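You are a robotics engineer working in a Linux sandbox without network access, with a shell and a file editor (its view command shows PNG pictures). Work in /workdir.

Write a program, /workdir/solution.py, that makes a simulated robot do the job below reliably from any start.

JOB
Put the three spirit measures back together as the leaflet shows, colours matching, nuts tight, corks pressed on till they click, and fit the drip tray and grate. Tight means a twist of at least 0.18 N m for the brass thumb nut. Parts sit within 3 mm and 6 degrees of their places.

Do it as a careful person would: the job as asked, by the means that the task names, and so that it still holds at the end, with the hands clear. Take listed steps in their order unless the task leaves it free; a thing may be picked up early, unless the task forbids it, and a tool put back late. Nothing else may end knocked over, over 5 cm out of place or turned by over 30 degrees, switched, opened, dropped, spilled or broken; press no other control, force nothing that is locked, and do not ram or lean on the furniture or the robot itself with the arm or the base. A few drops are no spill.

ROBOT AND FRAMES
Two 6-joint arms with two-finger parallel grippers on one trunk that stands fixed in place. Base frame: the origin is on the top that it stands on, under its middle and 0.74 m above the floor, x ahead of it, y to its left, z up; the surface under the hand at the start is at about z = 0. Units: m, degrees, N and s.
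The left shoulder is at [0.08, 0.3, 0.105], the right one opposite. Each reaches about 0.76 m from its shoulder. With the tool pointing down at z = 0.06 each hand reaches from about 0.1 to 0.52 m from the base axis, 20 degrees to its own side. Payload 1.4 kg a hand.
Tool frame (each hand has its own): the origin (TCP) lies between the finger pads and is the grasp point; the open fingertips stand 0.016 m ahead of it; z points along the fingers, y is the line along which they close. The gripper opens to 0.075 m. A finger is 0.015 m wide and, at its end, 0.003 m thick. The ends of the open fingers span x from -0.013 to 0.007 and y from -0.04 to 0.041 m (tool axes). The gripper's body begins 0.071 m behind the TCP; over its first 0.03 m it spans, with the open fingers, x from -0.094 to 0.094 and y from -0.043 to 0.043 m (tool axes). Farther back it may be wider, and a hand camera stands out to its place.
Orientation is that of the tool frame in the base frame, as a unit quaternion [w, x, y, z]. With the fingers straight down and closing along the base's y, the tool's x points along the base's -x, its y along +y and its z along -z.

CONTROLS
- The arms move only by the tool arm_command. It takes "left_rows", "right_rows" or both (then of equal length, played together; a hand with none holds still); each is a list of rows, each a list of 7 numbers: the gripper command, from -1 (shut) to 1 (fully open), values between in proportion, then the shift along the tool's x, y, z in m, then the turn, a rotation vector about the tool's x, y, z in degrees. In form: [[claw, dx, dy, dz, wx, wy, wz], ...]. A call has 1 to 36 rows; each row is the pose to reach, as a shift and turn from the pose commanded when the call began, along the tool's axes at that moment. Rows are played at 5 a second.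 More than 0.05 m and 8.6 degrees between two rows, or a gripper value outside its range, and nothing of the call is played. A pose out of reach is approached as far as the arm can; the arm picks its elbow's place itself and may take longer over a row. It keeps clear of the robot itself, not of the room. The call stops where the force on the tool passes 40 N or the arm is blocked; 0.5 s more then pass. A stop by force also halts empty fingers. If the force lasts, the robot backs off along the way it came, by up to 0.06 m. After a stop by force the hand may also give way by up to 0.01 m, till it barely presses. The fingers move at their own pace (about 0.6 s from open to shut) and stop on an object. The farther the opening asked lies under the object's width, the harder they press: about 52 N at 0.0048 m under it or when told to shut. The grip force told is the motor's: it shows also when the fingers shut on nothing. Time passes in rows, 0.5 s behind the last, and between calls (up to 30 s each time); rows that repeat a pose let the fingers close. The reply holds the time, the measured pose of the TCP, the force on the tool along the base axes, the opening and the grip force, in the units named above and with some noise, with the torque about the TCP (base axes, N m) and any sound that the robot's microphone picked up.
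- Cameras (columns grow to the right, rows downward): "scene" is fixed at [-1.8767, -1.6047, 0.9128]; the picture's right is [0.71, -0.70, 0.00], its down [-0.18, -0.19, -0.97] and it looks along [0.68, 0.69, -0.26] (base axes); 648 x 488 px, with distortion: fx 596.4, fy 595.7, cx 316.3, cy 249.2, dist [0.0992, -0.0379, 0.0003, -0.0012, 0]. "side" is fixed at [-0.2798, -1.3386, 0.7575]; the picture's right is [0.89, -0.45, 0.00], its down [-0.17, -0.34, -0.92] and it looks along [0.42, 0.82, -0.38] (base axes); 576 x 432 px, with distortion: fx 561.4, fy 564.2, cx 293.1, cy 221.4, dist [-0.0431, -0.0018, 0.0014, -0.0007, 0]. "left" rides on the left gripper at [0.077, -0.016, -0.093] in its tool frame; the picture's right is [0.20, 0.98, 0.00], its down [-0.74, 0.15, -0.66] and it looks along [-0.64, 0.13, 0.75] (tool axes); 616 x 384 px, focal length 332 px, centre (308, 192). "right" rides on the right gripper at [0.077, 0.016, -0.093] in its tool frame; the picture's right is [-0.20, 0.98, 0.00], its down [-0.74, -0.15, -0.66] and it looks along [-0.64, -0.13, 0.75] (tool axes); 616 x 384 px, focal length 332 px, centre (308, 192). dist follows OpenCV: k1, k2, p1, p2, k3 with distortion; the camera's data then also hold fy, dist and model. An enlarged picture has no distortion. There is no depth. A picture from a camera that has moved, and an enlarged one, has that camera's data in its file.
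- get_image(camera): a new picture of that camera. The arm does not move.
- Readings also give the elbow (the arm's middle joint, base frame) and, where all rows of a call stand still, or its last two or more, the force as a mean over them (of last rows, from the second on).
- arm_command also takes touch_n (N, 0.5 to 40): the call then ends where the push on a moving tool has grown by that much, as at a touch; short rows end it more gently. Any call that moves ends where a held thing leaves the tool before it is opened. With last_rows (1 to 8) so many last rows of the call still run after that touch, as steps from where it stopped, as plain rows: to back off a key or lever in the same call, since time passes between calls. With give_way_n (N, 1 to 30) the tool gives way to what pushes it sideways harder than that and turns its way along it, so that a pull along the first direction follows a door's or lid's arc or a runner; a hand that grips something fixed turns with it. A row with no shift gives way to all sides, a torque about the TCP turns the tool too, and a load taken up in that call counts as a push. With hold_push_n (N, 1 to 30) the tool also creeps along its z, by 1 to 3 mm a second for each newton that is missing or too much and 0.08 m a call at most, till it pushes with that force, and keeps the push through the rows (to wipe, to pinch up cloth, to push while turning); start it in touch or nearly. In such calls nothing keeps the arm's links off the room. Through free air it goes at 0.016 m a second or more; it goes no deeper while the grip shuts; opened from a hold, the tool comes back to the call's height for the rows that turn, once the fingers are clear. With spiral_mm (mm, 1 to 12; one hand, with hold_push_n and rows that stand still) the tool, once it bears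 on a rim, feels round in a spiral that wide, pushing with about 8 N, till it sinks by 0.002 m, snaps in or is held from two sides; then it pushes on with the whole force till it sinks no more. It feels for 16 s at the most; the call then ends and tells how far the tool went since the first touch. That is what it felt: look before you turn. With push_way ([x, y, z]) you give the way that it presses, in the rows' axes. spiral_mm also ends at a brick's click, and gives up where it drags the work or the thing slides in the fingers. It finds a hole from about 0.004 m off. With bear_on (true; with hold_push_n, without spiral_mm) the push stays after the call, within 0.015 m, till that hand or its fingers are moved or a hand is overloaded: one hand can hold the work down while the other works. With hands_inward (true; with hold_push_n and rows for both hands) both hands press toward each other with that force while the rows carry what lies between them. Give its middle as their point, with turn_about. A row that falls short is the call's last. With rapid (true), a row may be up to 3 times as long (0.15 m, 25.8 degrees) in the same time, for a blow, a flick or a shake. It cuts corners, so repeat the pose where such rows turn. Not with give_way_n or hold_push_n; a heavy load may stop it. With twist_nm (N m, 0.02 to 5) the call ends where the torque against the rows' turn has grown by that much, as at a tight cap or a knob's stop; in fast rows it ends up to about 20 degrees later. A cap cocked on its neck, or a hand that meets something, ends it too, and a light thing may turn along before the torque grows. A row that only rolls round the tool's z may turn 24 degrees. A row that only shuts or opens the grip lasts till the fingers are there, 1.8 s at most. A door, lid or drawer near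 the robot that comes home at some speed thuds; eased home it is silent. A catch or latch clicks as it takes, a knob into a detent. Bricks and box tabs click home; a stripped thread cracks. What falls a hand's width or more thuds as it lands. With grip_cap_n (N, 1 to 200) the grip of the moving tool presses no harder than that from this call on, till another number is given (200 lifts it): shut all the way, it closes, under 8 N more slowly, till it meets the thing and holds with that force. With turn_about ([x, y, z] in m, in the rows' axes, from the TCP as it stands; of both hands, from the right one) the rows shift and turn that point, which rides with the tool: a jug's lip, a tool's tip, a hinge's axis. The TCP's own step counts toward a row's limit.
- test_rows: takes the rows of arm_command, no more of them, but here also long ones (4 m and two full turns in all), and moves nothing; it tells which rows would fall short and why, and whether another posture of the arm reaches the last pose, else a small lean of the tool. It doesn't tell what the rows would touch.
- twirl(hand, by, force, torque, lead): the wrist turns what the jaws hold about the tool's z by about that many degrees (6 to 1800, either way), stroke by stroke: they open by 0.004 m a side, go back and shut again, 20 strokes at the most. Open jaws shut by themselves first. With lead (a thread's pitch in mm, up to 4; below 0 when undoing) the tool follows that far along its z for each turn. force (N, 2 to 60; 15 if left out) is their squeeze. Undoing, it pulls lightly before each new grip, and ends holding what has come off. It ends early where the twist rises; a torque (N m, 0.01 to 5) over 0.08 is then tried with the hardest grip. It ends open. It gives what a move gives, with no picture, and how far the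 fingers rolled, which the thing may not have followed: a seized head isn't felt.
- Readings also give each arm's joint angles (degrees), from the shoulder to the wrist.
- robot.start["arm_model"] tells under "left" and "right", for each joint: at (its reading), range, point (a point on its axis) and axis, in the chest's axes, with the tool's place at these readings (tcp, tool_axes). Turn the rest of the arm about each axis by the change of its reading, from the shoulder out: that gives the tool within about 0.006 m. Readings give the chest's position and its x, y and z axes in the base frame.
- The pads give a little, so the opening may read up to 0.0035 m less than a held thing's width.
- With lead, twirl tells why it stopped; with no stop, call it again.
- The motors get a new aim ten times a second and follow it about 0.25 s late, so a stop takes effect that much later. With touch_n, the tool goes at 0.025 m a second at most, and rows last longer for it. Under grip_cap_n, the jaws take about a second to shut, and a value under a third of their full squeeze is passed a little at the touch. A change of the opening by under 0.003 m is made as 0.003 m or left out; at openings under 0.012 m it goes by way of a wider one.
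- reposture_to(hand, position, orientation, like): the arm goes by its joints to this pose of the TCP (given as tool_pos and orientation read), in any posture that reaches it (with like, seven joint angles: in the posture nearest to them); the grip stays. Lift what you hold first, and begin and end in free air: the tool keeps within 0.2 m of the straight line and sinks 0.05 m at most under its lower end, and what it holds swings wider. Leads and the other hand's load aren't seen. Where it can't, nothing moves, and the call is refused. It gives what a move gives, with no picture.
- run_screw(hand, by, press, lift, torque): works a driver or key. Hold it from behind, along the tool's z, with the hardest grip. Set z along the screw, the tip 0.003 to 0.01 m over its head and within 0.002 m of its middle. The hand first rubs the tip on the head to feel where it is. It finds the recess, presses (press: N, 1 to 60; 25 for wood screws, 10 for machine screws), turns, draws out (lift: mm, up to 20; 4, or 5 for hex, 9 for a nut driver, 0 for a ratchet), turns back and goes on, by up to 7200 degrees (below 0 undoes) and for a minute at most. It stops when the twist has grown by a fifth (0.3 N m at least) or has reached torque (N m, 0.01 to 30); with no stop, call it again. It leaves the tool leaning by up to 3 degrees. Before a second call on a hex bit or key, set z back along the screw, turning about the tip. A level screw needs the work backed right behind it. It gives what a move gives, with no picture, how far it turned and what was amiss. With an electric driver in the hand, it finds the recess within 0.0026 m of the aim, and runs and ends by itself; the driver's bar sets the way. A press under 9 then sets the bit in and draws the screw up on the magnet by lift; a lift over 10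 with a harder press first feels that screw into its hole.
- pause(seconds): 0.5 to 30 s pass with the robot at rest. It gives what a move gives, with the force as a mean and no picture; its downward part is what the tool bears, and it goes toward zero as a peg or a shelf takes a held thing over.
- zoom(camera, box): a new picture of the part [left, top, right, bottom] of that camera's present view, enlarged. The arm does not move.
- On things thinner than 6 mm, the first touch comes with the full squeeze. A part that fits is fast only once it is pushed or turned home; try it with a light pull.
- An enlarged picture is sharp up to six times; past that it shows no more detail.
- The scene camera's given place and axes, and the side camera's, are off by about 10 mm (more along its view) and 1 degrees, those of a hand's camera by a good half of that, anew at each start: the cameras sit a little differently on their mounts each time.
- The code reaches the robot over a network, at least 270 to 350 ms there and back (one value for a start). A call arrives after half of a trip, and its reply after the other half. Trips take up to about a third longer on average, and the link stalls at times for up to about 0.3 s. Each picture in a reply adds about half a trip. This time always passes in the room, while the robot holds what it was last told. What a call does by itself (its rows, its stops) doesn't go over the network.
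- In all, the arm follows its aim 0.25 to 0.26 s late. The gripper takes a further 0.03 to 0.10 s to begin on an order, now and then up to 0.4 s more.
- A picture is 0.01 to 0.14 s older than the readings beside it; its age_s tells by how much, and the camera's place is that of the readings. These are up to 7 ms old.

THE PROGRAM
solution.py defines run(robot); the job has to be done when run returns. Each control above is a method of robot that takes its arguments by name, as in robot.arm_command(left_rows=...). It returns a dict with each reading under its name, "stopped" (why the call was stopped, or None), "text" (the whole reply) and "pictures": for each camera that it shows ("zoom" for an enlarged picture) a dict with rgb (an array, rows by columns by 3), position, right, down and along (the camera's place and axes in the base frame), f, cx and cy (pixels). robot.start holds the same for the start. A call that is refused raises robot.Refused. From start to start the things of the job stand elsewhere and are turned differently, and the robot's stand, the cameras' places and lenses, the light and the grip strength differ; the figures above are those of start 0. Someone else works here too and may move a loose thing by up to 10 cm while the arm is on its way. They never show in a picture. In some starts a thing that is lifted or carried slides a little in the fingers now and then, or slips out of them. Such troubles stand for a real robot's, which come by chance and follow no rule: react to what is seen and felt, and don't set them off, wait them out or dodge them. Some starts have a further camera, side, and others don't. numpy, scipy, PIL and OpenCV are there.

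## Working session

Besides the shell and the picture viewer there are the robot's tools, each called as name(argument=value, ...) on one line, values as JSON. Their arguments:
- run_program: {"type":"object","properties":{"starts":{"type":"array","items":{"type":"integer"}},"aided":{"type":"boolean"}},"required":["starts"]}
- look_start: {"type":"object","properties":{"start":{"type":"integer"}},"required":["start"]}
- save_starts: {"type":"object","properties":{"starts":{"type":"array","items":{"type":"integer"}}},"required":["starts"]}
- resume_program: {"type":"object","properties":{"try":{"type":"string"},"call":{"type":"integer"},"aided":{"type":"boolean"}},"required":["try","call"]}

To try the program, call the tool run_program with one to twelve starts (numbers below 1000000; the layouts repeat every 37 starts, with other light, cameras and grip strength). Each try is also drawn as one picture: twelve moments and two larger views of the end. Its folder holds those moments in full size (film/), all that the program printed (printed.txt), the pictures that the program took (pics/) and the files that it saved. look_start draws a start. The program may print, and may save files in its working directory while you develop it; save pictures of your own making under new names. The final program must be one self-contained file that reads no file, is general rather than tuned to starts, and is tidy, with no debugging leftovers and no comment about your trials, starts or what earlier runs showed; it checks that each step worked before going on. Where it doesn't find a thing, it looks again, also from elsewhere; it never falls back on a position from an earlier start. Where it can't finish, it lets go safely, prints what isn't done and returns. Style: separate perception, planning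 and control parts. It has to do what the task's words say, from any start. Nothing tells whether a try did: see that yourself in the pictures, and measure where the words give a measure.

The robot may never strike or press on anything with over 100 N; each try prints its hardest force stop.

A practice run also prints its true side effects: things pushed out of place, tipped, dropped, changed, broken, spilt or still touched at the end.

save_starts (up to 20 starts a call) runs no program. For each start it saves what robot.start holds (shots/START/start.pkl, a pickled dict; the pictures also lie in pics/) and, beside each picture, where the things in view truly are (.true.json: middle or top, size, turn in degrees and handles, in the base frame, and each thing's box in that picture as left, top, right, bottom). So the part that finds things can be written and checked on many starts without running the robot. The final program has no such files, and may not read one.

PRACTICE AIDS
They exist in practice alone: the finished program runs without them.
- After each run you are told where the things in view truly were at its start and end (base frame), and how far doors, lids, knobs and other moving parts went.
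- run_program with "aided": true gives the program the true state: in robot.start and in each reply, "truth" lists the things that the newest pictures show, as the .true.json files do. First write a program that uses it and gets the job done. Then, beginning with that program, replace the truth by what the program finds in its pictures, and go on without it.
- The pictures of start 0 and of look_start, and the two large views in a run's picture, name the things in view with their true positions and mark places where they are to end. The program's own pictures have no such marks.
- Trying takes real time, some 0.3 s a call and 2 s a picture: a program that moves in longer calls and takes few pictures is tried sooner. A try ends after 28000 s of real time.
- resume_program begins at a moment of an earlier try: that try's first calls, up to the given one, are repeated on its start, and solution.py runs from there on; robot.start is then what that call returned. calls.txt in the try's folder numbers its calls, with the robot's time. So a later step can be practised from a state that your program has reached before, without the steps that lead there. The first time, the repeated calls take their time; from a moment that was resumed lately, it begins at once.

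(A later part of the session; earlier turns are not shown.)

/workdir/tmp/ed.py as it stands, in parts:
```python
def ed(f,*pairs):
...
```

```bash
cd /workdir; ls; wc -l src/*; cat build.sh; cat tmp/ed.py; cat tmp/e1.py
```

```text
__pycache__
build.sh
devlib.py
fake.py
lst.py
mont.py
pics
runs
shots
solution.py
src
start0
tmp
   234 src/arm.py
    91 src/calib.py
   146 src/coll.py
    76 src/dev0.py
    80 src/dev1.py
    59 src/dev2.py
    20 src/e1.py
    33 src/e2.py
    23 src/e3.py
    13 src/e4.py
    17 src/e5.py
    66 src/e6.py
    61 src/e7.py
    67 src/e8.py
    15 src/e9.py
   381 src/find.py
   165 src/geom.py
    11 src/head.py
    38 src/kin.py
    67 src/log.py
   293 src/look.py
   311 src/plan.py
   147 src/scene.py
   223 src/things.py
   300 src/track.py
   475 src/work.py
  3412 total
#!/bin/sh
# usage: build.sh [RESUME python tuple] [STOP_AFTER python string] [extra python line]   (dev build with logging)
cd /workdir/src; for f in head geom track things calib find scene coll plan arm look work log; do cat $f.py; done > ../solution.py
echo "RESUME=${1:-None};STOP_AFTER=${2:-None}" >> ../solution.py
echo "$3" >> ../solution.py
cd ..; python3 -c "import solution"; date
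def ed(f,*pairs):
    p='/workdir/src/'+f+'.py';s=open(p).read()
    for a,b in zip(pairs[::2],pairs[1::2]):
        if '…' in a:
            h,t=a.split('…');assert s.count(h)==1,(f,h,s.count(h));i=s.index(h);j=s.index(t,i+len(h)) if t else len(s);s=s[:i]+b+s[j:]
        else:
            assert s.count(a)==1,(f,a,s.count(a));s=s.replace(a,b)
    open(p,'w').write(s)
from ed import ed
ed('find',
"LONG_RESTING = ","ASTRAY = np.array([0.012, 0.012, 0.01, 0.035, 0.035, 0.25])      # and seem to lie, as a far-reaching arm sags\nLONG_RESTING = ",
"def seek_long(",'''def seek_round(picture, kind, pose):
    """The round part near that pose, even if the camera is some way from where it is taken to be."""
    fit = seek_shape([picture], kind.shape, pose, ASTRAY, pose @ kind.middle, 0.03)
    return Part(kind, fit.pose, likeness(picture, kind, fit))


def seek_long(''')
ed('scene',
'''        """A copy of the picture in which the station and the trunk count as hidden.…        rods =''',
'''        """A copy of the picture in which the station and the trunk count as hidden, and the station's plate as table."""
        rods =''',
'''        if not any(kind.round for kind in self.fallen):
            return covered
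''','',
'''    def missing(self''','''    def without_plate(self, picture):
        """Hides the plate as well, whose edges may pass for a part's, unless a part may have fallen on it."""
        if any(kind.round for kind in self.fallen):
            return picture
        return picture.without(self.station @ corners_of(PLATE_LOW, PLATE_HIGH))

    def missing(self''',
'''            for part in opaque_parts(picture) + (tube_parts(picture, tubes, self.fallen & set(tubes)) if tubes else []):
''','''            clear = tube_parts(self.without_plate(picture), tubes, self.fallen & set(tubes)) if tubes else []
            for part in opaque_parts(picture) + clear:
''',
'''            found += long_parts([picture for picture in pictures if picture.hand == hand], self.fallen & {TRAY, GRATE})
''','''            own = [self.without_plate(picture) for picture in pictures if picture.hand == hand]
            found += long_parts(own, self.fallen & {TRAY, GRATE})
''')
ed('look',
'''            seen = identify(scene.without_station(self.arm.picture(there[0].middle, span)), there[0], kinds)
''','''            seen = identify(scene.without_plate(scene.without_station(self.arm.picture(there[0].middle, span))), there[0], kinds)
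''',
'''            if seen.trust > 0.5:
                scene.confirm''','''            if seen.trust > (0.42 if seen.kind in TUBES.values() else 0.5):
                scene.confirm''')
ed('plan',
"radii + 0.02])","radii + 0.032])",
'''def table_strain(''','''def hiding(hand, tools, point, obstacles):
    """From 0 to 1 for each of the tool poses: whether the point is hidden from the camera on its way there."""
    eyes = (backed(tools, STAND_OFF) @ nominal_mount(hand)).p
    return (1 - obstacles.in_view(point, eyes, 0.03) / 0.006).clip(0, 1)


def table_strain(''',
'''    return np.where(lowest > 0.0005, cost, np.inf)
''','''    cost[lowest < 0.0005] = np.inf
    possible = np.isfinite(cost)
    cost[possible] += 2.5 * hiding(hand, tools[possible], pose @ kind.middle, obstacles)
    return cost
''')
ed('geom',
'''def tool_axes(''','''def within_limits(q):
    return np.clip(q, JOINT_LOW + 0.02, JOINT_HIGH - 0.02)


def tool_axes(''')
ed('arm',
"        self.commanded = self.read_pose()\n        self.lens","        self.commanded = self.read_pose()\n        self.trail, self.cornered = [], False       # the poses it has passed; whether its last move fell short\n        self.lens",
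"np.clip(posture - self.calibration.stray(self.hand, posture), JOINT_LOW, JOINT_HIGH)","within_limits(posture - self.calibration.stray(self.hand, posture))",
"np.clip(q + ahead, JOINT_LOW, JOINT_HIGH)","within_limits(q + ahead)",
'''            why = self.reply['stopped'] or ('out of reach' if 'out of reach' in self.reply['text'] else None)
            self.commanded = self.read_pose() if why else poses[first + len(batch) - 1]
''','''            self.cornered = 'out of reach' in self.reply['text']
            why = self.reply['stopped'] or ('out of reach' if self.cornered else None)
            self.commanded = self.read_pose() if why else batch[-1]
            passed = np.argmin([np.linalg.norm(pose.p - self.commanded.p) for pose in batch])
            self.trail = self.trail[-100:] + batch[:passed] + [self.commanded]
''',
'''            batch = [self.commanded.inv() @ pose for pose in poses[first:first + 36]]
            rows = [[2 * self.opening / FULL_OPENING - 1, *pose.p, *np.degrees(turn_of(pose.R))] for pose in batch]
''','''            batch, claw = poses[first:first + 36], 2 * self.opening / FULL_OPENING - 1
            rows = [[claw, *row.p, *np.degrees(turn_of(row.R))] for row in self.commanded.inv() @ Pose.stack(batch)]
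''',
'''    def follow(self''','''    def back_out(self):
        """Goes a few centimetres back along the way it came."""
        earlier = [pose for pose in self.trail if np.linalg.norm(pose.p - self.commanded.p) > 0.04]
        self.play(earlier[-1:])

    def follow(self''')
ed('work',
"ATTEMPTS = 10","ATTEMPTS = 16",
'''        picture = arm.picture(part.middle, span_for(kind) + 0.01)…        note('take',''','''        picture, loose = arm.picture(part.middle, span_for(kind) + 0.025), part in scene.loose
        if kind.round:
            seen = seek_round(picture, kind, part.pose) if loose else fit_part(picture, kind, part.pose, 0.018)
        else:
            seen = seek_long([picture], kind, part.pose, LONG_RESTING if loose else LONG_LEFT / 2, 0.018)
        note('take',''',
'''        elif part in scene.loose:
''','''        elif loose and self.obstacles(without=part).in_view(part.middle, arm.eye[None], 0.03)[0] > 0.003:
''',
'''    def stir(self, tool, radius):…    def nestle(''','''    def stir(self, place, tool):
        """Works the held part, which bears on something, back to the middle and round it in widening rings until it sinks."""
        arm, caught, middle, shares = self.arm, self.height(place), tool, np.linspace(0, 1, 19)[1:]
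        for radius in STIRRING:
            miss = (self.scene.goal(arm.held.kind, place).p - arm.carried.pose.p) * (1, 1, 0)
            before, middle = middle, middle.shifted(0.8 * miss)
            if np.linalg.norm(middle.p - tool.p) > 0.014:
                middle = before
            rings = about(2, 4 * np.pi * shares)[:, :, 0] * radius * np.sin(np.pi * shares)[:, None]
            arm.trace([before.toward(middle, min(1, 2 * share)).shifted(ring) for share, ring in zip(shares, rings)])
            note('  stirring', miss * 1000, round(self.height(place) * 1000, 1), arm.force, truth_of(arm))
            if self.height(place) < caught - 0.003:
                return

''',
"def descend(self, place, end, radius=0.003):","def descend(self, place, end):",
"self.stir(tool, radius)","self.stir(place, tool)",
"for attempt, radius in enumerate((0.003, 0.003, 0.003, 0.004, 0.005)):","for attempt in range(5):",
"if kind is FLOAT else end, radius):","if kind is FLOAT else end):",
"CORK_FORCES, CLICKS","STIRRING = (0.002, 0.003, 0.004, 0.005)                 # m\nCORK_FORCES, CLICKS",
'''        scene, arm = self.scene, self.arm
        if arm.held is None:
''','''        scene, arm = self.scene, self.arm
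        if arm.cornered:
            arm.back_out()
        if arm.held is None:
''')
```

```bash
cd /workdir/tmp; python3 - <<'E'
s=open('e1.py').read()
i=s.index("ed('plan',")
s="from ed import ed\n"+s[i:]
s=s.replace('"radii + 0.02])","radii + 0.032])"','"radii + 0.02]])","radii + 0.032]])"')
open('e2.py','w').write(s)
E
python3 e2.py; cd ..; ./build.sh; cat src/head.py src/geom.py src/arm.py
```

```text
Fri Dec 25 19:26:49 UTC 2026
"""Puts the bank of three spirit measures together with two arms and their hand cameras."""
import copy
import itertools

import cv2
import numpy as np
from scipy import ndimage
from scipy.spatial.transform import Rotation

HANDS = ('left', 'right')
UP = np.array([0.0, 0.0, 1.0])


# ---------------------------------------------------------------- geometry

def unit(v):
    v = np.asarray(v, float)
    return v / (np.linalg.norm(v, axis=-1, keepdims=True) + 1e-12)


def wrap(angle):
    return (angle + np.pi) % (2 * np.pi) - np.pi


def about(axis, angle):
    """The rotation matrices about axis 0, 1 or 2 for an angle or an array of angles."""
    angle = np.asarray(angle, float)
    i, j = (axis + 1) % 3, (axis + 2) % 3
    R = np.zeros(angle.shape + (3, 3))
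    R[..., axis, axis] = 1
    R[..., i, i] = R[..., j, j] = np.cos(angle)
    R[..., j, i] = np.sin(angle)
    R[..., i, j] = -np.sin(angle)
    return R


def turn_of(R):
    return Rotation.from_matrix(R).as_rotvec()


def turn_by(vector):
    return Rotation.from_rotvec(vector).as_matrix()


def turn_between(a, b):
    """The smallest rotation that takes direction a to direction b."""
    axis = np.cross(a, b)
    return turn_by(unit(axis) * np.arctan2(np.linalg.norm(axis), np.dot(a, b)))


def heading_of(v):
    return np.arctan2(v[1], v[0])


def corners_of(low, high):
    return np.array(list(itertools.product(*zip(low, high))))


class Pose:
    """A rigid transform, or an array of them: p is the origin, the columns of R are the axes."""

    def __init__(self, p=(0, 0, 0), R=None):
        self.p = np.array(p, float)
        self.R = np.eye(3) if R is None else np.array(R, float)

    @staticmethod
    def stack(poses):
        return Pose([pose.p for pose in poses], [pose.R for pose in poses])

    def __len__(self):
        return len(self.p)

    def __getitem__(self, index):
        return Pose(self.p[index], self.R[index])

    def __matmul__(self, other):
        if isinstance(other, Pose):
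            return Pose(self.p + (self.R @ other.p[..., None])[..., 0], self.R @ other.R)
        return np.asarray(other, float) @ self.R.T + self.p

    def inv(self):
        return Pose(-self.R.T @ self.p, self.R.T)

    def shifted(self, d):
        return Pose(self.p + d, self.R)

    def raised(self, height):
        return self.shifted(height * UP)

    def nudged(self, x, pivot):
        """Shifted by x[:3] and turned by the rotation vector x[3:] about the pivot."""
        turn = turn_by(x[3:])
        return Pose(pivot + turn @ (self.p - pivot) + x[:3], turn @ self.R)

    def offset_from(self, other, pivot):
        """The x for which other.nudged(x, pivot) is this pose."""
        turn = self.R @ other.R.T
        return np.r_[self.p - pivot - turn @ (other.p - pivot), turn_of(turn)]

    def toward(self, other, share):
        return self.nudged(share * other.offset_from(self, self.p), self.p)


# ---------------------------------------------------------------- kinematics
# Joints: base yaw, shoulder, elbow, wrist pitch, wrist swing, roll (radians, the same senses for both arms).

ARM_BASE = {'left': np.array([0.06, 0.3, 0.105]), 'right': np.array([0.06, -0.3, 0.105])}
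SHOULDER, UPPER_ARM, FOREARM = np.array([0.02, 0, 0]), np.array([0, 0, 0.264]), np.array([0.245, 0, 0.06])
WRIST, HAND = np.array([0.074, 0, 0]), np.array([0.044, 0, 0.1663])
TOOL_AT_ZERO = np.array([[0, 0, 1.0], [0, 1, 0], [-1, 0, 0]])
JOINT_LOW = np.radians([-148, -88, -74, -88, -88, -118])
JOINT_HIGH = np.radians([148, 118, 80, 88, 88, 118])


def arm_frames(hand, q):
    """For joint angles (..., 6): the places of shoulder, elbow, wrist, swing joint and TCP, and the link axes."""
    q = np.asarray(q, float)
    base = about(2, q[..., 0])
    upper, fore, wrist = (base @ about(1, q[..., 1:n].sum(-1)) for n in (2, 3, 4))
    tool = wrist @ about(2, q[..., 4]) @ about(0, q[..., 5]) @ TOOL_AT_ZERO
    steps = [ARM_BASE[hand] + base @ SHOULDER, upper @ UPPER_ARM, fore @ FOREARM, wrist @ WRIST, tool @ HAND]
    return np.cumsum(steps, axis=0), (base, upper, fore, wrist, tool)


def forward(hand, q):
    places, axes = arm_frames(hand, q)
    return Pose(places[-1], axes[-1])


def jacobian(hand, q):
    """How the TCP shifts and the tool turns for a small turn of each joint."""
    places, (base, _, _, wrist, tool) = arm_frames(hand, q)
    axes = np.array([UP, base[:, 1], base[:, 1], base[:, 1], wrist[:, 2], tool[:, 2]])
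    on_axis = np.array([ARM_BASE[hand], *places[:4], places[3]])
    return np.vstack([np.cross(axes, places[-1] - on_axis).T, axes.T])


def inverse(hand, p, R):
    """Joint angles for tool places (..., 3) and orientations (..., 3, 3); NaN where the arm is too short."""
    w = p - R @ HAND - ARM_BASE[hand]
    yaw = np.arctan2(w[..., 1], w[..., 0])
    rest = about(2, -yaw) @ R @ TOOL_AT_ZERO.T
    swing = np.arcsin(np.clip(rest[..., 1, 0], -1, 1))
    pitch = np.arctan2(-rest[..., 2, 0], rest[..., 0, 0])
    rest = about(2, -swing) @ about(1, -pitch) @ rest
    out = np.hypot(w[..., 0], w[..., 1]) - SHOULDER[0] - WRIST[0] * np.cos(pitch)
    up = w[..., 2] + WRIST[0] * np.sin(pitch)
    span, upper = np.hypot(out, up), UPPER_ARM[2]
    cosine = (upper ** 2 + span ** 2 - FOREARM @ FOREARM) / (2 * upper * span)
    shoulder = np.arctan2(out, up) - np.arccos(np.where(np.abs(cosine) < 1, cosine, np.nan))
    fore = np.arctan2(FOREARM[2], FOREARM[0]) - np.arctan2(up - upper * np.cos(shoulder), out - upper * np.sin(shoulder))
    roll = np.arctan2(rest[..., 2, 1], rest[..., 1, 1])
    return np.stack([yaw, shoulder, fore - shoulder, pitch - fore, swing, roll], axis=-1)


def joint_room(q):
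    """Degrees to the nearest joint limit; far below zero where there is no solution."""
    return np.degrees(np.nan_to_num(np.minimum(q - JOINT_LOW, JOINT_HIGH - q).min(-1), nan=-9))


def within_limits(q):
    return np.clip(q, JOINT_LOW + 0.02, JOINT_HIGH - 0.02)


def tool_axes(heading, lean):
    """Fingers down and closing level, the camera facing 'heading', the fingertips leaning that way by 'lean'."""
    return about(2, heading) @ about(1, np.pi / 2 - np.asarray(lean)) @ TOOL_AT_ZERO


def side_of(hand):
    return 1 if hand == 'right' else -1


def other_than(hand):
    return HANDS[hand == 'left']


def mirrored(hand, degrees):
    """Joint angles for either hand from those of the right one."""
    return np.radians(degrees) * ((-1, 1, 1, 1, -1, -1) if hand == 'left' else 1)


# ---------------------------------------------------------------- control: one arm

ROW_TIME, ROW_SHIFT, ROW_TURN = 0.2, 0.044, np.radians(7.8)


class Trouble(Exception):
    """A step that did not go as it should."""


class NotFound(Trouble):
    """A part that is nowhere on the table."""


class Missed(Trouble):
    """A grip that did not get its part."""


def dead_band(hand, q):
    """How far friction holds each joint behind its command."""
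    return np.radians([0.22, 0.3, 0.2, 0.25, 0.27, 0.22] + np.abs(gravity_torques(hand, q)) * [0, 0.05, 0.05, 0.12, 0, 0])


def rows_along(hand, corners, pace=1.0):
    """Postures, one for each row, along a joint path; they start and end gently."""
    fine = np.vstack([np.linspace(a, b, 25)[:-1] for a, b in zip(corners, corners[1:])] + [corners[-1]])
    places, axes = arm_frames(hand, fine)
    turns = np.linalg.norm(turn_of(axes[-1][1:] @ axes[-1][:-1].swapaxes(1, 2)), axis=1)
    shifts = np.linalg.norm(np.diff(places[-1], axis=0), axis=1)
    joints = np.abs(np.diff(fine, axis=0)).max(1)
    done = np.r_[0, np.cumsum(np.max([shifts / ROW_SHIFT, turns / ROW_TURN, joints / 0.2], axis=0) / pace + 1e-9)]
    count = int(done[-1] + 1.4) + 1
    steps = np.minimum(1, np.minimum(0.55 * np.arange(1, count + 1), 0.4 * np.arange(count, 0, -1)))
    return np.array([np.interp(np.cumsum(steps) / steps.sum() * done[-1], done, column) for column in fine.T]).T


def in_short_steps(start, poses):
    """The poses, with more put between those that lie too far apart for one row."""
    rows = []
    for before, pose in zip([start, *poses], poses):
        step = pose.offset_from(before, before.p)
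        count = int(max(np.linalg.norm(step[:3]) / ROW_SHIFT, np.linalg.norm(step[3:]) / ROW_TURN) / 1.08) + 1
        rows += [before.toward(pose, (i + 1) / count) for i in range(count)]
    return rows


class Arm:
    """An arm with its gripper and camera. Poses and postures are true ones, unless they are called readings."""

    def __init__(self, robot, hand, calibration):
        self.robot, self.hand, self.calibration = robot, hand, calibration
        self.opening = FULL_OPENING
        self.held = self.taken = None       # the held part in the tool frame: as last seen, and as it was gripped
        self.reply, self.heard = robot.start, ''
        self.commanded = self.read_pose()
        self.trail, self.cornered = [], False       # the poses it has passed; whether its last move fell short
        self.lens = robot.start['pictures'][hand]
        self.table_tint = table_tint(self.lens['rgb'])

    def read_pose(self):
        w, x, y, z = self.reply[self.hand + '_orientation']
        return Pose(self.reply[self.hand + '_tool_pos'], Rotation.from_quat([x, y, z, w]).as_matrix())

    @property
    def reading(self):
        """The joint readings, refined by the tool's place, which is read more finely."""
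        yaw, shoulder, _, elbow, pitch, swing, roll = np.radians(self.reply[self.hand + '_joint angles'])
        side = side_of(self.hand)
        q = np.array([side * yaw, shoulder, elbow - np.pi / 2, pitch, side * (np.pi / 2 - swing), side * roll])
        return q + np.linalg.pinv(jacobian(self.hand, q)[:3], 0.05) @ (self.read_pose().p - forward(self.hand, q).p)

    @property
    def posture(self):
        return self.reading + self.calibration.stray(self.hand, self.reading)

    @property
    def pose(self):
        return forward(self.hand, self.posture)

    @property
    def parked(self):
        return travel(self.posture, mirrored(self.hand, PARKED)) < 0.03

    @property
    def eye(self):
        return self.calibration.camera(self.hand, self.reading).p

    @property
    def gap(self):
        return self.reply[self.hand + '_finger_gap']

    @property
    def force(self):
        return np.array(self.reply[self.hand + '_contact_force'])

    @property
    def twist(self):
        """The torque against a clockwise turn, seen from above."""
        return self.reply[self.hand + '_wrist_torque'][2]

    @property
    def carried(self):
        """The held part where it is now."""
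        return Part(self.held.kind, self.pose @ self.held.pose)

    @property
    def balls(self):
        load = self.held and np.insert(self.held.pose @ self.held.kind.cells, 3, self.held.kind.cell_radius, axis=1)
        return hand_balls(self.hand, max(self.gap, self.opening), load)

    def reading_for(self, posture):
        return within_limits(posture - self.calibration.stray(self.hand, posture))

    def posture_for(self, pose):
        posture = inverse(self.hand, pose.p, pose.R)
        if joint_room(posture) < -1:
            raise Trouble('the pose is out of reach')
        return posture

    def call(self, name, **arguments):
        before = self.reading
        try:
            self.reply = getattr(self.robot, name)(**arguments)
        except self.robot.Refused as refusal:
            raise Trouble(f'a call was refused: {refusal}') from refusal
        self.heard += str(self.reply.get('heard', ''))
        self.calibration.moved(self.hand, travel(before, self.reading))

    def fix_command(self):
        """Makes the commanded pose a known one. Only for free air."""
        self.commanded = self.read_pose()
        self.call('reposture_to', hand=self.hand, position=self.reply[self.hand + '_tool_pos'],
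                  orientation=self.reply[self.hand + '_orientation'], like=self.reply[self.hand + '_joint angles'])

    def play(self, poses, **options):
        """Commands the poses, given as readings, row by row. Tells whether a touch or twist that was asked for ended it."""
        poses = in_short_steps(self.commanded, poses)
        for first in range(0, len(poses), 36):
            leaning = 'leant on' in self.reply['text']
            batch, claw = poses[first:first + 36], 2 * self.opening / FULL_OPENING - 1
            rows = [[claw, *row.p, *np.degrees(turn_of(row.R))] for row in self.commanded.inv() @ Pose.stack(batch)]
            self.call('arm_command', **{self.hand + '_rows': np.array(rows).tolist()}, **options)
            self.cornered = 'out of reach' in self.reply['text']
            why = self.reply['stopped'] or ('out of reach' if self.cornered else None)
            self.commanded = self.read_pose() if why else batch[-1]
            passed = np.argmin([np.linalg.norm(pose.p - self.commanded.p) for pose in batch])
            self.trail = self.trail[-100:] + batch[:passed] + [self.commanded]
            if why and 'left the tool' not in why and options.keys() & {'touch_n', 'twist_nm'}:
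                return True
            if why:
                raise Trouble(f'the {self.hand} arm was held up: {why}')
            if 'leant on' in self.reply['text'] and not leaning:
                raise Trouble(f'the {self.hand} arm touched something')
        return False

    def back_out(self):
        """Goes a few centimetres back along the way it came."""
        earlier = [pose for pose in self.trail if np.linalg.norm(pose.p - self.commanded.p) > 0.04]
        self.play(earlier[-1:])

    def follow(self, corners, pace=1.0):
        """Moves by the joints from the present command through the postures."""
        start = inverse(self.hand, self.commanded.p, self.commanded.R)
        start = start if joint_room(start) > -1 else self.reading
        corners = np.array([start] + [self.reading_for(q) for q in corners])
        self.play([forward(self.hand, q) for q in rows_along(self.hand, corners, pace)])

    def go(self, posture, obstacles, opening=None):
        """Moves round the obstacles to the posture, where the fingers are to have that opening."""
        wanted = self.opening if opening is None else opening
        if wanted < self.opening - 0.002:
            self.set_opening(wanted)
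        path = plan_path(self.hand, self.posture, posture, obstacles, self.balls)
        if path is None:
            raise Trouble(f'the {self.hand} arm has no free way')
        self.follow(path[1:])
        if wanted > self.opening + 0.002:
            self.set_opening(wanted)

    def trace(self, poses, pushes=(), **options):
        """Passes through the poses, one a row, with each joint commanded ahead by its friction.

        For each pose there may be a push: a force, and the point of the tool at which it is to act."""
        postures = np.array([self.reading] + [self.reading_for(self.posture_for(pose)) for pose in poses])
        lead, commands = np.nan_to_num(inverse(self.hand, self.commanded.p, self.commanded.R) - postures[0]), []
        for before, q, push in itertools.zip_longest(postures[:-1], postures[1:], pushes):
            band = dead_band(self.hand, q)
            lead = np.clip(lead + 4 * (q - before), -band, band)
            ahead = lead + (yielding(self.hand, q, *push) if push else 0)
            commands.append(forward(self.hand, within_limits(q + ahead)))
        return self.play(commands, **options)

    def slide(self, goal, speed=0.06, **options):
        """Moves the tool in a straight line."""
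        start = self.pose
        way = goal.offset_from(start, start.p)
        count = int(max(np.linalg.norm(way[:3]) / (speed * ROW_TIME), np.linalg.norm(way[3:]) / 0.08)) + 1
        shares = np.arange(1, count + 1) / count
        return self.trace([start.toward(goal, share) for share in np.r_[shares[:-1], 1 - 0.25 / count, 1]], **options)

    def settle(self, goal, tolerance=0.0007, tries=5):
        """Nudges the command until the tool, or what it holds, rests at the goal or meets something; height counts half."""
        force, lever = self.force, 0.12 if self.held and not self.held.kind.round else 0.03
        for _ in range(tries):
            pivot = self.carried.pose.p if self.held else self.pose.p
            miss = goal.offset_from(self.pose, pivot)
            if np.linalg.norm(miss * (1, 1, 0.5, lever, lever, lever)) < tolerance or np.linalg.norm(self.force - force) > 12:
                break
            self.play([self.commanded.nudged(0.85 * miss, pivot + self.commanded.p - self.pose.p)])

    def relax(self):
        """Stops pressing on whatever the tool touches."""
        self.play([self.read_pose().raised(0.0004)])

    def set_opening(self, opening, **options):
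        self.opening = float(np.clip(opening, 0, FULL_OPENING))
        self.play([self.commanded], **options)

    def picture(self, point=None, span=0.06):
        """A new picture; with a point, an enlarged one that shows 'span' metres from top to bottom around it."""
        if point is None:
            data = self.robot.get_image(camera=self.hand)['pictures'][self.hand]
        else:
            lens = self.lens
            size = np.array(lens['rgb'].shape[1::-1])
            local = self.calibration.camera(self.hand, self.reading).inv() @ point
            half = size / 2 * np.clip(span * lens['f'] / local[2] / size[1], 1 / 6, 1)
            middle = np.clip((lens['cx'], lens['cy']) + lens['f'] * local[:2] / local[2], half, size - half)
            box = np.r_[middle - half, middle + half].round().astype(int).tolist()
            data = self.robot.zoom(camera=self.hand, box=box)['pictures']['zoom']
        return self.framed(data)

    def framed(self, data):
        """The picture with its camera's true pose, and with the hand marked as hiding what lies behind it."""
        picture = Picture(data, self.calibration.mounts[self.hand])
        picture.hand, picture.reading, picture.tint = self.hand, self.reading, tint_of(picture.rgb) - self.table_tint
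        for hull in FINGER_HULLS:
            for side in (1, -1):
                picture.block((hull + (0, self.gap / 2, 0)) * (1, side, 1), 0.0005)
        picture.block(PALM_HULL)
        picture.camera = self.calibration.camera(self.hand, self.reading)
        return pictureTraceback (most recent call last):
  File "<string>", line 1, in <module>
    import solution
  File "/workdir/solution.py", line 2356
    note('take',        note('take', kind.name, arm.hand, (seen.middle - part.middle) * 1000, round(seen.trust, 2))
        ^
SyntaxError: '(' was never closed
```

```bash
cd /workdir; cat src/work.py
```

```text
# ---------------------------------------------------------------- control: the job

ATTEMPTS = 16
NUT_SQUEEZE, TWIST_STOP, TIGHT = 50, 0.25, 0.32         # N, N m, N m
STIRRING = (0.002, 0.003, 0.004, 0.005)                 # m
CORK_FORCES, CLICKS = np.arange(4, 33, 2), ('snap', 'click')


class Fitter(Scout):
    """Fits the parts in the leaflet's order."""

    def __init__(self, robot):
        super().__init__(robot)
        self.done, self.troubled, self.origins = [], False, []      # origins: where the held part lay before
        self.tried = {hand: [] for hand in HANDS}       # the grips of the present step

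    # -- picking up and laying down

    def grip(self, part, move):
        """Goes to the part, looks at it once more and closes the fingers on it."""
        scene, arm, kind = self.scene, self.use(move.hand), part.kind
        width = float(kind.width_in(move.grasp))
        self.tried[arm.hand].append(part.pose @ move.grasp)
        arm.go(arm.posture_for(backed(part.pose @ move.grasp, STAND_OFF)), self.obstacles(), width + FINGER_ROOM)
        picture, loose = arm.picture(part.middle, span_for(kind) + 0.025), part in scene.loose
        if kind.round:
            seen = seek_round(picture, kind, part.pose) if loose else fit_part(picture, kind, part.pose, 0.018)
        else:
            seen = seek_long([picture], kind, part.pose, LONG_RESTING if loose else LONG_LEFT / 2, 0.018)
        note('take',        note('take', kind.name, arm.hand, (seen.middle - part.middle) * 1000, round(seen.trust, 2))
        if seen.trust > 0.45:
            part.pose = seen.at_rest().pose
        elif loose and self.obstacles(without=part).in_view(part.middle, arm.eye[None], 0.03)[0] > 0.003:
            raise Trouble(f'the {kind.name} is no longer there')
        tool = part.pose @ move.grasp
        arm.slide(backed(tool, 0.03))
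        arm.settle(backed(tool, 0.03), 0.002)
        arm.slide(tool.raised(0.004))
        arm.settle(tool.raised(0.004), 0.001, 3)
        arm.slide(tool, 0.02)
        if arm.pose.p[2] > tool.p[2] + 0.009:
            raise Trouble(f'the fingers do not get down round the {kind.name}')
        arm.relax()
        arm.set_opening(0, grip_cap_n=kind.squeeze)
        note('gripped', arm.gap, arm.reply[arm.hand + '_grip_force'], arm.pose.offset_from(tool, tool.p)[:3] * 1000)
        if not max(0.0008, width - 0.006) < arm.gap < width + 0.004:
            raise Missed(f'the fingers did not close on the {kind.name}')
        off_middle = (arm.pose.inv() @ tool.p)[1]
        arm.held = arm.taken = Part(kind, Pose((0, -off_middle, 0)) @ arm.pose.inv() @ part.pose)

    def let_go(self, **exceptions):
        arm = self.arm
        arm.relax()
        arm.set_opening(max(arm.gap, arm.held.kind.width_in(arm.held.pose.inv())) + RELEASE_ROOM, grip_cap_n=200)
        arm.held = None
        self.retreat(**exceptions)

    def lay_down(self, poses):
        """Lays the held part on the table in one of the poses."""
        arm = self.use(self.arm.hand)
        obstacles = self.obstacles()
        tool = plan_laying(arm.hand, arm.held, poses, obstacles)
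        if tool is None:
            tool = plan_laying(arm.hand, arm.taken, self.origins + poses, obstacles)
        if tool is None:
            raise Trouble(f'there is no place to lay the {arm.held.kind.name}')
        arm.go(arm.posture_for(tool.raised(LIFT)), obstacles)
        arm.slide(tool.raised(0.012))
        arm.slide(tool.raised(-0.008), 0.02, touch_n=6)
        part = arm.carried.at_rest()
        note('laid', (arm.pose.p - tool.p) * 1000)
        self.scene.loose.append(part)
        self.let_go(without=part)

    def tip_over(self, part):
        """Pushes a long part that stands on its edge back onto its foot."""
        hand, tools = plan_tipping(self.scene, part)
        if hand is None:
            raise Trouble(f'neither hand can tip the {part.kind.name} back')
        arm = self.use(hand)
        arm.go(arm.posture_for(tools[0]), self.obstacles(), FULL_OPENING)
        planned = part.pose.raised(part.kind.half_size[0] - part.middle[2])
        seen = seek_long([arm.picture()], part.kind, planned, LONG_RESTING)
        shift = (seen.middle - planned @ part.kind.middle) * (seen.trust > 0.3)
        note('tip', shift * 1000, round(seen.trust, 2))
        arm.set_opening(0)
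        for tool in tools[1:]:
            arm.slide(tool.shifted(shift), 0.04)
        self.scene.loose.remove(part)
        self.look_for_fallen(part)

    def fetch(self, kind, place):
        """Takes such a part from the table in a way that lets it be fitted, if need be by laying it down between."""
        scene, awkward = self.scene, []
        for _ in range(6):
            part = self.find(kind, awkward)
            if not kind.round and not part.upright:
                self.tip_over(part)
                continue
            move = plan_move(scene, part, place, self.tried)
            if move is None:
                awkward.append(part)
                if not scene.missing([kind]) and len(awkward) == len(scene.candidates(kind)):
                    break
                continue
            note('move', kind.name, move.hand, 'cost', round(move.cost, 2), 'lean', np.degrees(lean_of(move.grasp)).round(), move.relay and move.relay.p)
            self.grip(part, move)
            scene.loose.remove(part)
            self.origins = [part.pose.raised(-(part.pose @ kind.hull)[:, 2].min())] * (not scene.on_station(part.middle))
            self.arm.slide(self.arm.pose.raised(LIFT), 0.1)
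            self.see_held()
            if move.relay is None:
                return
            self.lay_down([move.relay])
        raise Trouble(f'neither hand can get a useful grip on the {kind.name}')

    def retake(self, part, place):
        """Takes hold of a part that has not gone down into its place."""
        level = Part(part.kind, Pose(R=turn_between(part.pose.R[:, 2], UP) @ part.pose.R))
        level.pose = level.pose.shifted(part.middle - level.middle)
        move = plan_move(self.scene, level, place, self.tried)
        if move is None:
            raise Trouble(f'neither hand can get at the {part.kind.name}')
        note('retake', part.kind.name, move.hand, round(move.cost, 2), np.degrees(lean_of(move.grasp)).round())
        try:
            self.grip(level, move)
        except Missed:
            if part.trust < 0.55:
                self.scene.fitted.remove((part.kind, place))
            raise
        self.scene.fitted.remove((part.kind, place))
        self.arm.slide(self.arm.pose.raised(0.01))
        self.see_held()

    # -- putting a held part in its place

    def bring(self, place):
        """Carries the held part to where its way in begins, and measures it against the station."""
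        arm, kind, station = self.arm, self.arm.held.kind, self.scene.station
        grasp, start = Pose.stack([arm.held.pose.inv()]), way_in(arm.hand, kind, place, station)[0]
        cost = fitting_strain(arm.hand, kind, place, grasp, station, self.obstacles(bare=place))[:, 0]
        note('bring', round(cost.min(), 1))
        if not np.isfinite(cost.min()):
            raise Trouble(f'the {kind.name} sits too badly in the fingers')
        arm.go(arm.posture_for(tools_for(kind, start, grasp)[cost.argmin(), 0]), self.obstacles())
        if kind in TUBES.values():
            self.see_held()
        else:
            self.sight(place, (ROD_TOP[place] - goal_of(kind, place).p[2]) if kind.round else 0)
        if kind is RING or not kind.round:
            self.reach(self.tool_for(way_in(arm.hand, kind, place, self.scene.station)[1]), place)
        if not kind.round:
            self.sight(place, 0)
            before, under = (self.tool_for(pose) for pose in way_in(arm.hand, kind, place, self.scene.station)[1:3])
            arm.settle(before, 0.0015)
            self.reach(under, place)
            note('under', arm.pose.offset_from(under, under.p)[:3] * 1000)

    def reach(self, tool, place):
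        """Slides the held part on at its place, unless it sits so askew that the arm would strike something."""
        arm = self.arm
        if self.obstacles(bare=place).clearance(arm.hand, arm.posture_for(tool), hand_balls(arm.hand, arm.gap))[0] < -0.004:
            raise Trouble(f'the {arm.held.kind.name} sits too badly in the fingers')
        arm.slide(tool)

    def tool_for(self, goal):
        """The tool's pose that brings the held part to the goal, with the least turn its symmetries allow."""
        now, held = self.arm.carried.pose, self.arm.held
        if held.kind.round:
            R = turn_between(now.R[:, 2], goal.R[:, 2]) @ now.R
        else:
            R = max((goal @ held.kind.symmetries).R, key=lambda R: np.trace(R.T @ now.R))
        return Pose(goal.p, R) @ held.pose.inv()

    def aim(self, place, height):
        """The tool's pose with the held part that high over its place."""
        return self.tool_for(self.scene.goal(self.arm.held.kind, place).raised(height))

    def height(self, place):
        return self.arm.carried.pose.p[2] - goal_of(self.arm.held.kind, place).p[2]

    def lowest_hold(self, place):
        """How far over its place the held part is when the hand can follow it no farther down the rod."""
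        arm, kind = self.arm, self.arm.held.kind
        heights = np.arange(0, ROD_TOP[place] - goal_of(kind, place).p[2], 0.002)
        tools = Pose.stack([self.aim(place, height) for height in heights])
        gaps = self.obstacles(bare=place).clearance(arm.hand, inverse(arm.hand, tools.p, tools.R),
                                                    hand_balls(arm.hand, kind.width + RELEASE_ROOM))
        return heights[np.flatnonzero(np.r_[True, gaps[:-5] < 0.008])[-1]]

    def stir(self, place, tool):
        """Works the held part, which bears on something, back to the middle and round it in widening rings until it sinks."""
        arm, caught, middle, shares = self.arm, self.height(place), tool, np.linspace(0, 1, 19)[1:]
        for radius in STIRRING:
            miss = (self.scene.goal(arm.held.kind, place).p - arm.carried.pose.p) * (1, 1, 0)
            before, middle = middle, middle.shifted(0.8 * miss)
            if np.linalg.norm(middle.p - tool.p) > 0.014:
                middle = before
            rings = about(2, 4 * np.pi * shares)[:, :, 0] * radius * np.sin(np.pi * shares)[:, None]
            arm.trace([before.toward(middle, min(1, 2 * share)).shifted(ring) for share, ring in zip(shares, rings)])
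            note('  stirring', miss * 1000, round(self.height(place) * 1000, 1), arm.force, truth_of(arm))
            if self.height(place) < caught - 0.003:
                return

    def nestle(self, place, rim, end):
        """Works a long part down between its guides, from that height over its place to 'end'.

        One corner goes down first and is pushed against the guide at that end; then the front edge goes down and
        is pushed against the guides in front; then the back edge goes down. The grate's legs need the front only."""
        arm, kind = self.arm, self.arm.held.kind
        stages, spare = (NESTLING[4:], 0.008) if end > 0 else (NESTLING, 0.006 if kind is TRAY else 0.0045)
        stage = plan_nestling(self.scene, kind, place, self.aim(place, 0), spare)
        over, under = (stage(stages[0], height)[0] for height in (rim + 0.003, end - 0.005 * (end == 0)))
        self.reach(over, place)
        arm.settle(over, 0.0015, 3)
        arm.slide(under, 0.02)
        landed = arm.pose.p[2] - stage(stages[0], 0)[0].p[2]
        rows = [stage(values, landed - 0.0015) for before, after in zip(stages, stages[1:]) for values in np.linspace(before, after, 5)[1:]]
        note('  landed', round(landed * 1000, 1), truth_of(arm))
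        arm.trace([row[0] for row in rows], [row[1:] for row in rows])
        note('  nestled', round(self.height(place) * 1000, 1), truth_of(arm))
        if kind is GRATE and end == 0:
            self.sight(place, 0)
            note('  seated', self.scene.offset(arm.carried, place).p * 1000, np.array(self.scene.misfit(arm.carried, place)) * (1000, 1000, 57.3))
            arm.settle(self.aim(place, self.height(place)), 0.001, 2)

    def descend(self, place, end):
        """Lowers the held part to that height over its place, stirring it where it catches. Tells whether it got there."""
        while True:
            height = max(end, self.height(place) - 0.015)
            tool = self.aim(place, height - 0.003)
            self.arm.slide(tool, 0.025)
            note('  down', round(height * 1000, 1), 'at', round(self.height(place) * 1000, 1), self.arm.pose.offset_from(tool, tool.p)[:2] * 1000, self.arm.force)
            if self.height(place) > height + 0.0035:
                self.stir(place, tool)
                note('  stirred', round(self.height(place) * 1000, 1), self.arm.pose.offset_from(tool, tool.p)[:2] * 1000, self.arm.force)
            if self.height(place) > height + 0.004 or height == end:
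                return self.height(place) <= height + 0.004

    def enter(self, place, rim, end):
        """Takes the held part past the rim that it meets at that height over its place, and on down to 'end'.

        If it keeps catching, the other hand watches."""
        arm, kind = self.arm, self.arm.held.kind
        for attempt in range(5):
            arm.slide(self.aim(place, rim + 0.006))
            if attempt > 1:
                self.watch(arm.carried.middle, 35)
            self.sight(place, rim)
            if not kind.round:
                return self.nestle(place, rim, end)
            tool = self.aim(place, rim + 0.003)
            self.reach(tool, place)
            arm.settle(tool)
            note('enter', round(rim * 1000, 1), arm.pose.offset_from(tool, tool.p)[:3] * 1000, np.degrees(arm.pose.offset_from(tool, tool.p)[3:]))
            if self.descend(place, max(end, self.lowest_hold(place)) if kind is FLOAT else end):
                if end > 0.002 or kind is CORK:
                    return
                self.sight(place, 0)
                note('seated', np.array(self.scene.misfit(arm.carried, place)) * (1000, 1000, 57.3), self.scene.offset(arm.carried, place).p * 1000)
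                if self.scene.misfit(arm.carried, place)[1] < end + 0.003:
                    return
        raise Trouble(f'the {kind.name} does not go down into its place')

    def put_on(self, place):
        """Lowers the held part into its place, past those rims that still lie below it."""
        rims = rims_of(self.arm.held.kind, place)
        for arm in self.arms.values():
            arm.heard = ''
        if self.height(place) > rims[0][0] + 0.07 and not self.descend(place, rims[0][0] + 0.06):
            raise Trouble(f'the {self.arm.held.kind.name} does not go over the rod')
        for rim, end in rims:
            if self.height(place) > rim - 0.005 or rim == rims[-1][0]:
                self.enter(place, rim, end)

    def fit(self, kind, place):
        """One go at fitting a part, or at checking one that has been left at its place. Tells whether it sits right."""
        scene = self.scene
        if (kind, place) not in scene.fitted:
            try:
                self.fetch(kind, place)
            except NotFound:
                scene.fitted.append((kind, place))      # it may have fallen into its place
                raise
            self.bring(place)
        else:
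            part = self.examine(kind, place)
            if part is None:
                scene.fitted.remove((kind, place))
                self.look_for_fallen(Part(kind, scene.goal(kind, place)))
                return False
            if scene.sits_right(part, place):
                return True
            self.retake(part, place)
        self.put_on(place)
        scene.fitted.append((kind, place))
        self.let_go(bare=place)
        return False

    # -- nuts and corks

    def turn_nut(self, tools, stride):
        """One stroke with the nut in the fingers. Tells whether the twist rose to what counts as tight."""
        arm, at = self.arm, 0
        while at < len(tools) - 1:
            if not arm.trace(tools[at + stride::stride] + tools[-1:], twist_nm=TWIST_STOP):
                break
            at = max(at, int(np.argmax([np.trace(tool.R.T @ arm.pose.R) for tool in tools])))
            for at in range(at + 1, min(at + 7, len(tools))):
                arm.trace([tools[at]])
                note('  twist', at, arm.twist, arm.gap)
                if arm.twist > TIGHT:
                    return True
        return arm.twist > TIGHT

    def tighten(self, place):
        """Screws the nut down stroke by stroke, slowly toward the end, and lets go once it is tight."""
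        hand, stroke = plan_stroke(self.scene, place)
        if len(stroke) < 8:
            raise Trouble(f'neither hand can turn the nut on the {place} rod')
        arm, gap, middle, opening = self.use(hand), NUT_REST / 2, len(stroke) // 2, NUT.width + RELEASE_ROOM
        view = clear_view_in(self.scene, place, hand, stroke)
        note('strokes', hand, len(stroke) * 2.5, np.degrees(lean_of(stroke[0])).round(), view, middle)

        def tools(spare=0.0):
            return list((self.scene.goal(NUT, place) @ stroke).raised(max(gap - 0.001, 0.004) + spare))

        def swing(start, end):
            if start != end:
                arm.trace([tools(0.0015)[i] for i in (*range(start, end, 3 if end > start else -3), end, end)])
            return end

        arm.go(arm.posture_for(backed(tools(0.003)[view], 0.04)), self.obstacles(), opening)
        gap, at = self.nut_gap(place, gap), view
        arm.slide(tools(0.0015)[view])
        for count in range(int(3 * 2 * np.pi * NUT_REST / PITCH / STROKE_STEP / len(stroke))):
            if count % 4 == 1 or gap < 0.002:
                at = swing(at, view)
                gap = self.nut_gap(place, gap)
            slow = gap < 0.0012
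            first, last = (max(0, middle - 17), min(len(stroke) - 1, middle + 17)) if slow else (0, len(stroke) - 1)
            swing(at, first)
            arm.settle(tools()[first], 0.002, 2)
            arm.set_opening(0, grip_cap_n=NUT_SQUEEZE)
            tight = self.turn_nut(tools()[first:last + 1], 1 if slow else 3)
            note('turned', count, 'gap', round(gap * 1000, 1), 'twist', arm.twist, arm.gap, arm.force)
            arm.set_opening(opening)
            at = int(np.argmax([np.trace(tool.R.T @ arm.pose.R) for tool in tools()]))
            gap = max(0.0, gap - (at - first) * STROKE_STEP / (2 * np.pi) * PITCH)
            if tight:
                at = swing(at, view)
                gap = self.nut_gap(place, gap)
                if gap < 0.001:
                    self.retreat(bare=place)
                    return
        raise Trouble(f'the nut on the {place} rod does not come tight')

    def press(self, place):
        """Presses the cork down with the shut fingertips, harder and harder, until it has clicked."""
        scene = self.scene
        hand, tool = plan_press(scene, place)
        if hand is None:
            raise Trouble(f'neither hand can press the cork on the {place} rod')
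        arm = self.use(hand)

        def over(height):
            return (scene.goal(CORK, place) @ tool).raised(CORK.height + height)

        arm.go(arm.posture_for(over(0.025)), self.obstacles(), 0.004)
        scene.locate_station([arm.picture()], scene.goal(CORK, place).p)
        arm.slide(over(0.008))
        arm.settle(over(0.008))
        arm.slide(over(-0.002), 0.02)
        for force in CORK_FORCES:
            clicked = any(sound in arm.heard for sound in CLICKS)
            posture = arm.posture_for(over(max(arm.pose.p[2] - over(0).p[2], -0.006) - 0.001))
            arm.follow([posture + yielding(hand, posture, -force * UP)], 0.5)
            note('  push', force, round((arm.pose.p[2] - over(0).p[2]) * 1000, 1), arm.pose.offset_from(over(0), over(0).p)[:2] * 1000, arm.force, arm.heard)
            if clicked and force >= 16 or arm.pose.p[2] < over(-0.014).p[2]:
                break
        arm.follow([posture], 0.5)
        arm.slide(over(0.025))

    # -- when things go wrong

    def look_for_fallen(self, part):
        self.scene.fallen.add(part.kind)
        self.scene.dismissed = []
        self.look_at(part.middle * (1, 1, 0))

    def is_at(self, part, place):
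        """Whether a part is round its rod, or over the plate and under the spouts."""
        aside, over, _ = self.scene.misfit(part, place)
        if part.kind.round:
            return aside < 0.016 and part.pose.p[2] < ROD_TOP[place] + 0.002
        return aside < 0.03 and over < 0.03

    def recover(self, place):
        """Makes the hand that was at work empty and free again."""
        scene, arm = self.scene, self.arm
        if arm.cornered:
            arm.back_out()
        if arm.held is None:
            if arm.opening == 0:
                arm.set_opening(arm.gap + RELEASE_ROOM, grip_cap_n=200)
            self.retreat()
            return
        part, kind = arm.carried, arm.held.kind
        lost = arm.gap < max(0.0008, kind.width_in(arm.held.pose.inv()) - 0.007) or 'left the tool' in arm.reply['text']
        if self.is_at(part, place) or lost and scene.misfit(part, place)[0] < 0.07:
            if (kind, place) not in scene.fitted:
                scene.fitted.append((kind, place))
            self.let_go(bare=place)
        elif lost:
            arm.held = None
            self.look_for_fallen(part)
        else:
            self.lay_down(free_poses(scene, kind, self.obstacles(), kind.rests if kind is CORK else kind.rests[:1]))

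    def persist(self, attempt, place):
        """Repeats an attempt until it tells of success."""
        reason = 'it did not succeed'
        for _ in range(ATTEMPTS):
            try:
                if self.troubled:
                    self.recover(place)
                    self.troubled = False
                if attempt():
                    return
            except Trouble as trouble:
                note('TROUBLE', trouble)
                reason, self.troubled = trouble, True
        raise Trouble(reason)

    # -- the whole job

    def advance(self, kind, place):
        """Does what comes next for a part, and tells whether it is finished."""
        if not self.fit(kind, place):
            return False
        if kind is NUT:
            self.tighten(place)
        if kind is CORK and not any(sound in arm.heard for arm in self.arms.values() for sound in CLICKS):
            self.press(place)
            return False
        return True

    def work(self):
        if self.scene.room is None:
            self.survey()
            for kind in TUBES.values():
                if self.scene.missing([kind]):
                    self.persist(lambda: self.find(kind), kind.colour)
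            keep(self, 'survey')
        for kind, place in STEPS[len(self.done):]:
            self.persist(lambda: self.advance(kind, place), place)
            self.done.append((kind, place))
            self.tried = {hand: [] for hand in HANDS}
            keep(self, f'{kind.name} {place}')

    def set_down(self):
        """Lowers the held part until it meets something, and lets go of it there."""
        arm = self.arm
        for _ in range(8):
            if arm.slide(arm.pose.raised(-0.04), 0.025, touch_n=6):
                break
        self.let_go()

    def finish(self):
        """Leaves the hands empty and clear of the work, as far as that can be done."""
        place = STEPS[min(len(self.done), len(STEPS) - 1)][1]
        for action in (lambda: (self.arm.held or self.troubled) and self.recover(place), lambda: self.arm.held and self.set_down(),
                       lambda: self.park(self.other), lambda: self.park(self.arm)):
            try:
                action()
            except Trouble as trouble:
                print(f'While clearing the hands: {trouble}.')


def run(robot):
    fitter = Fitter(robot)
    try:
        fitter.work()
    except Trouble as trouble:
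        left = ', '.join(f'{kind.name} ({place})' for kind, place in STEPS[len(fitter.done):])
        print(f'Stopped, because {trouble}. Not done: {left}.')
    fitter.finish()
```

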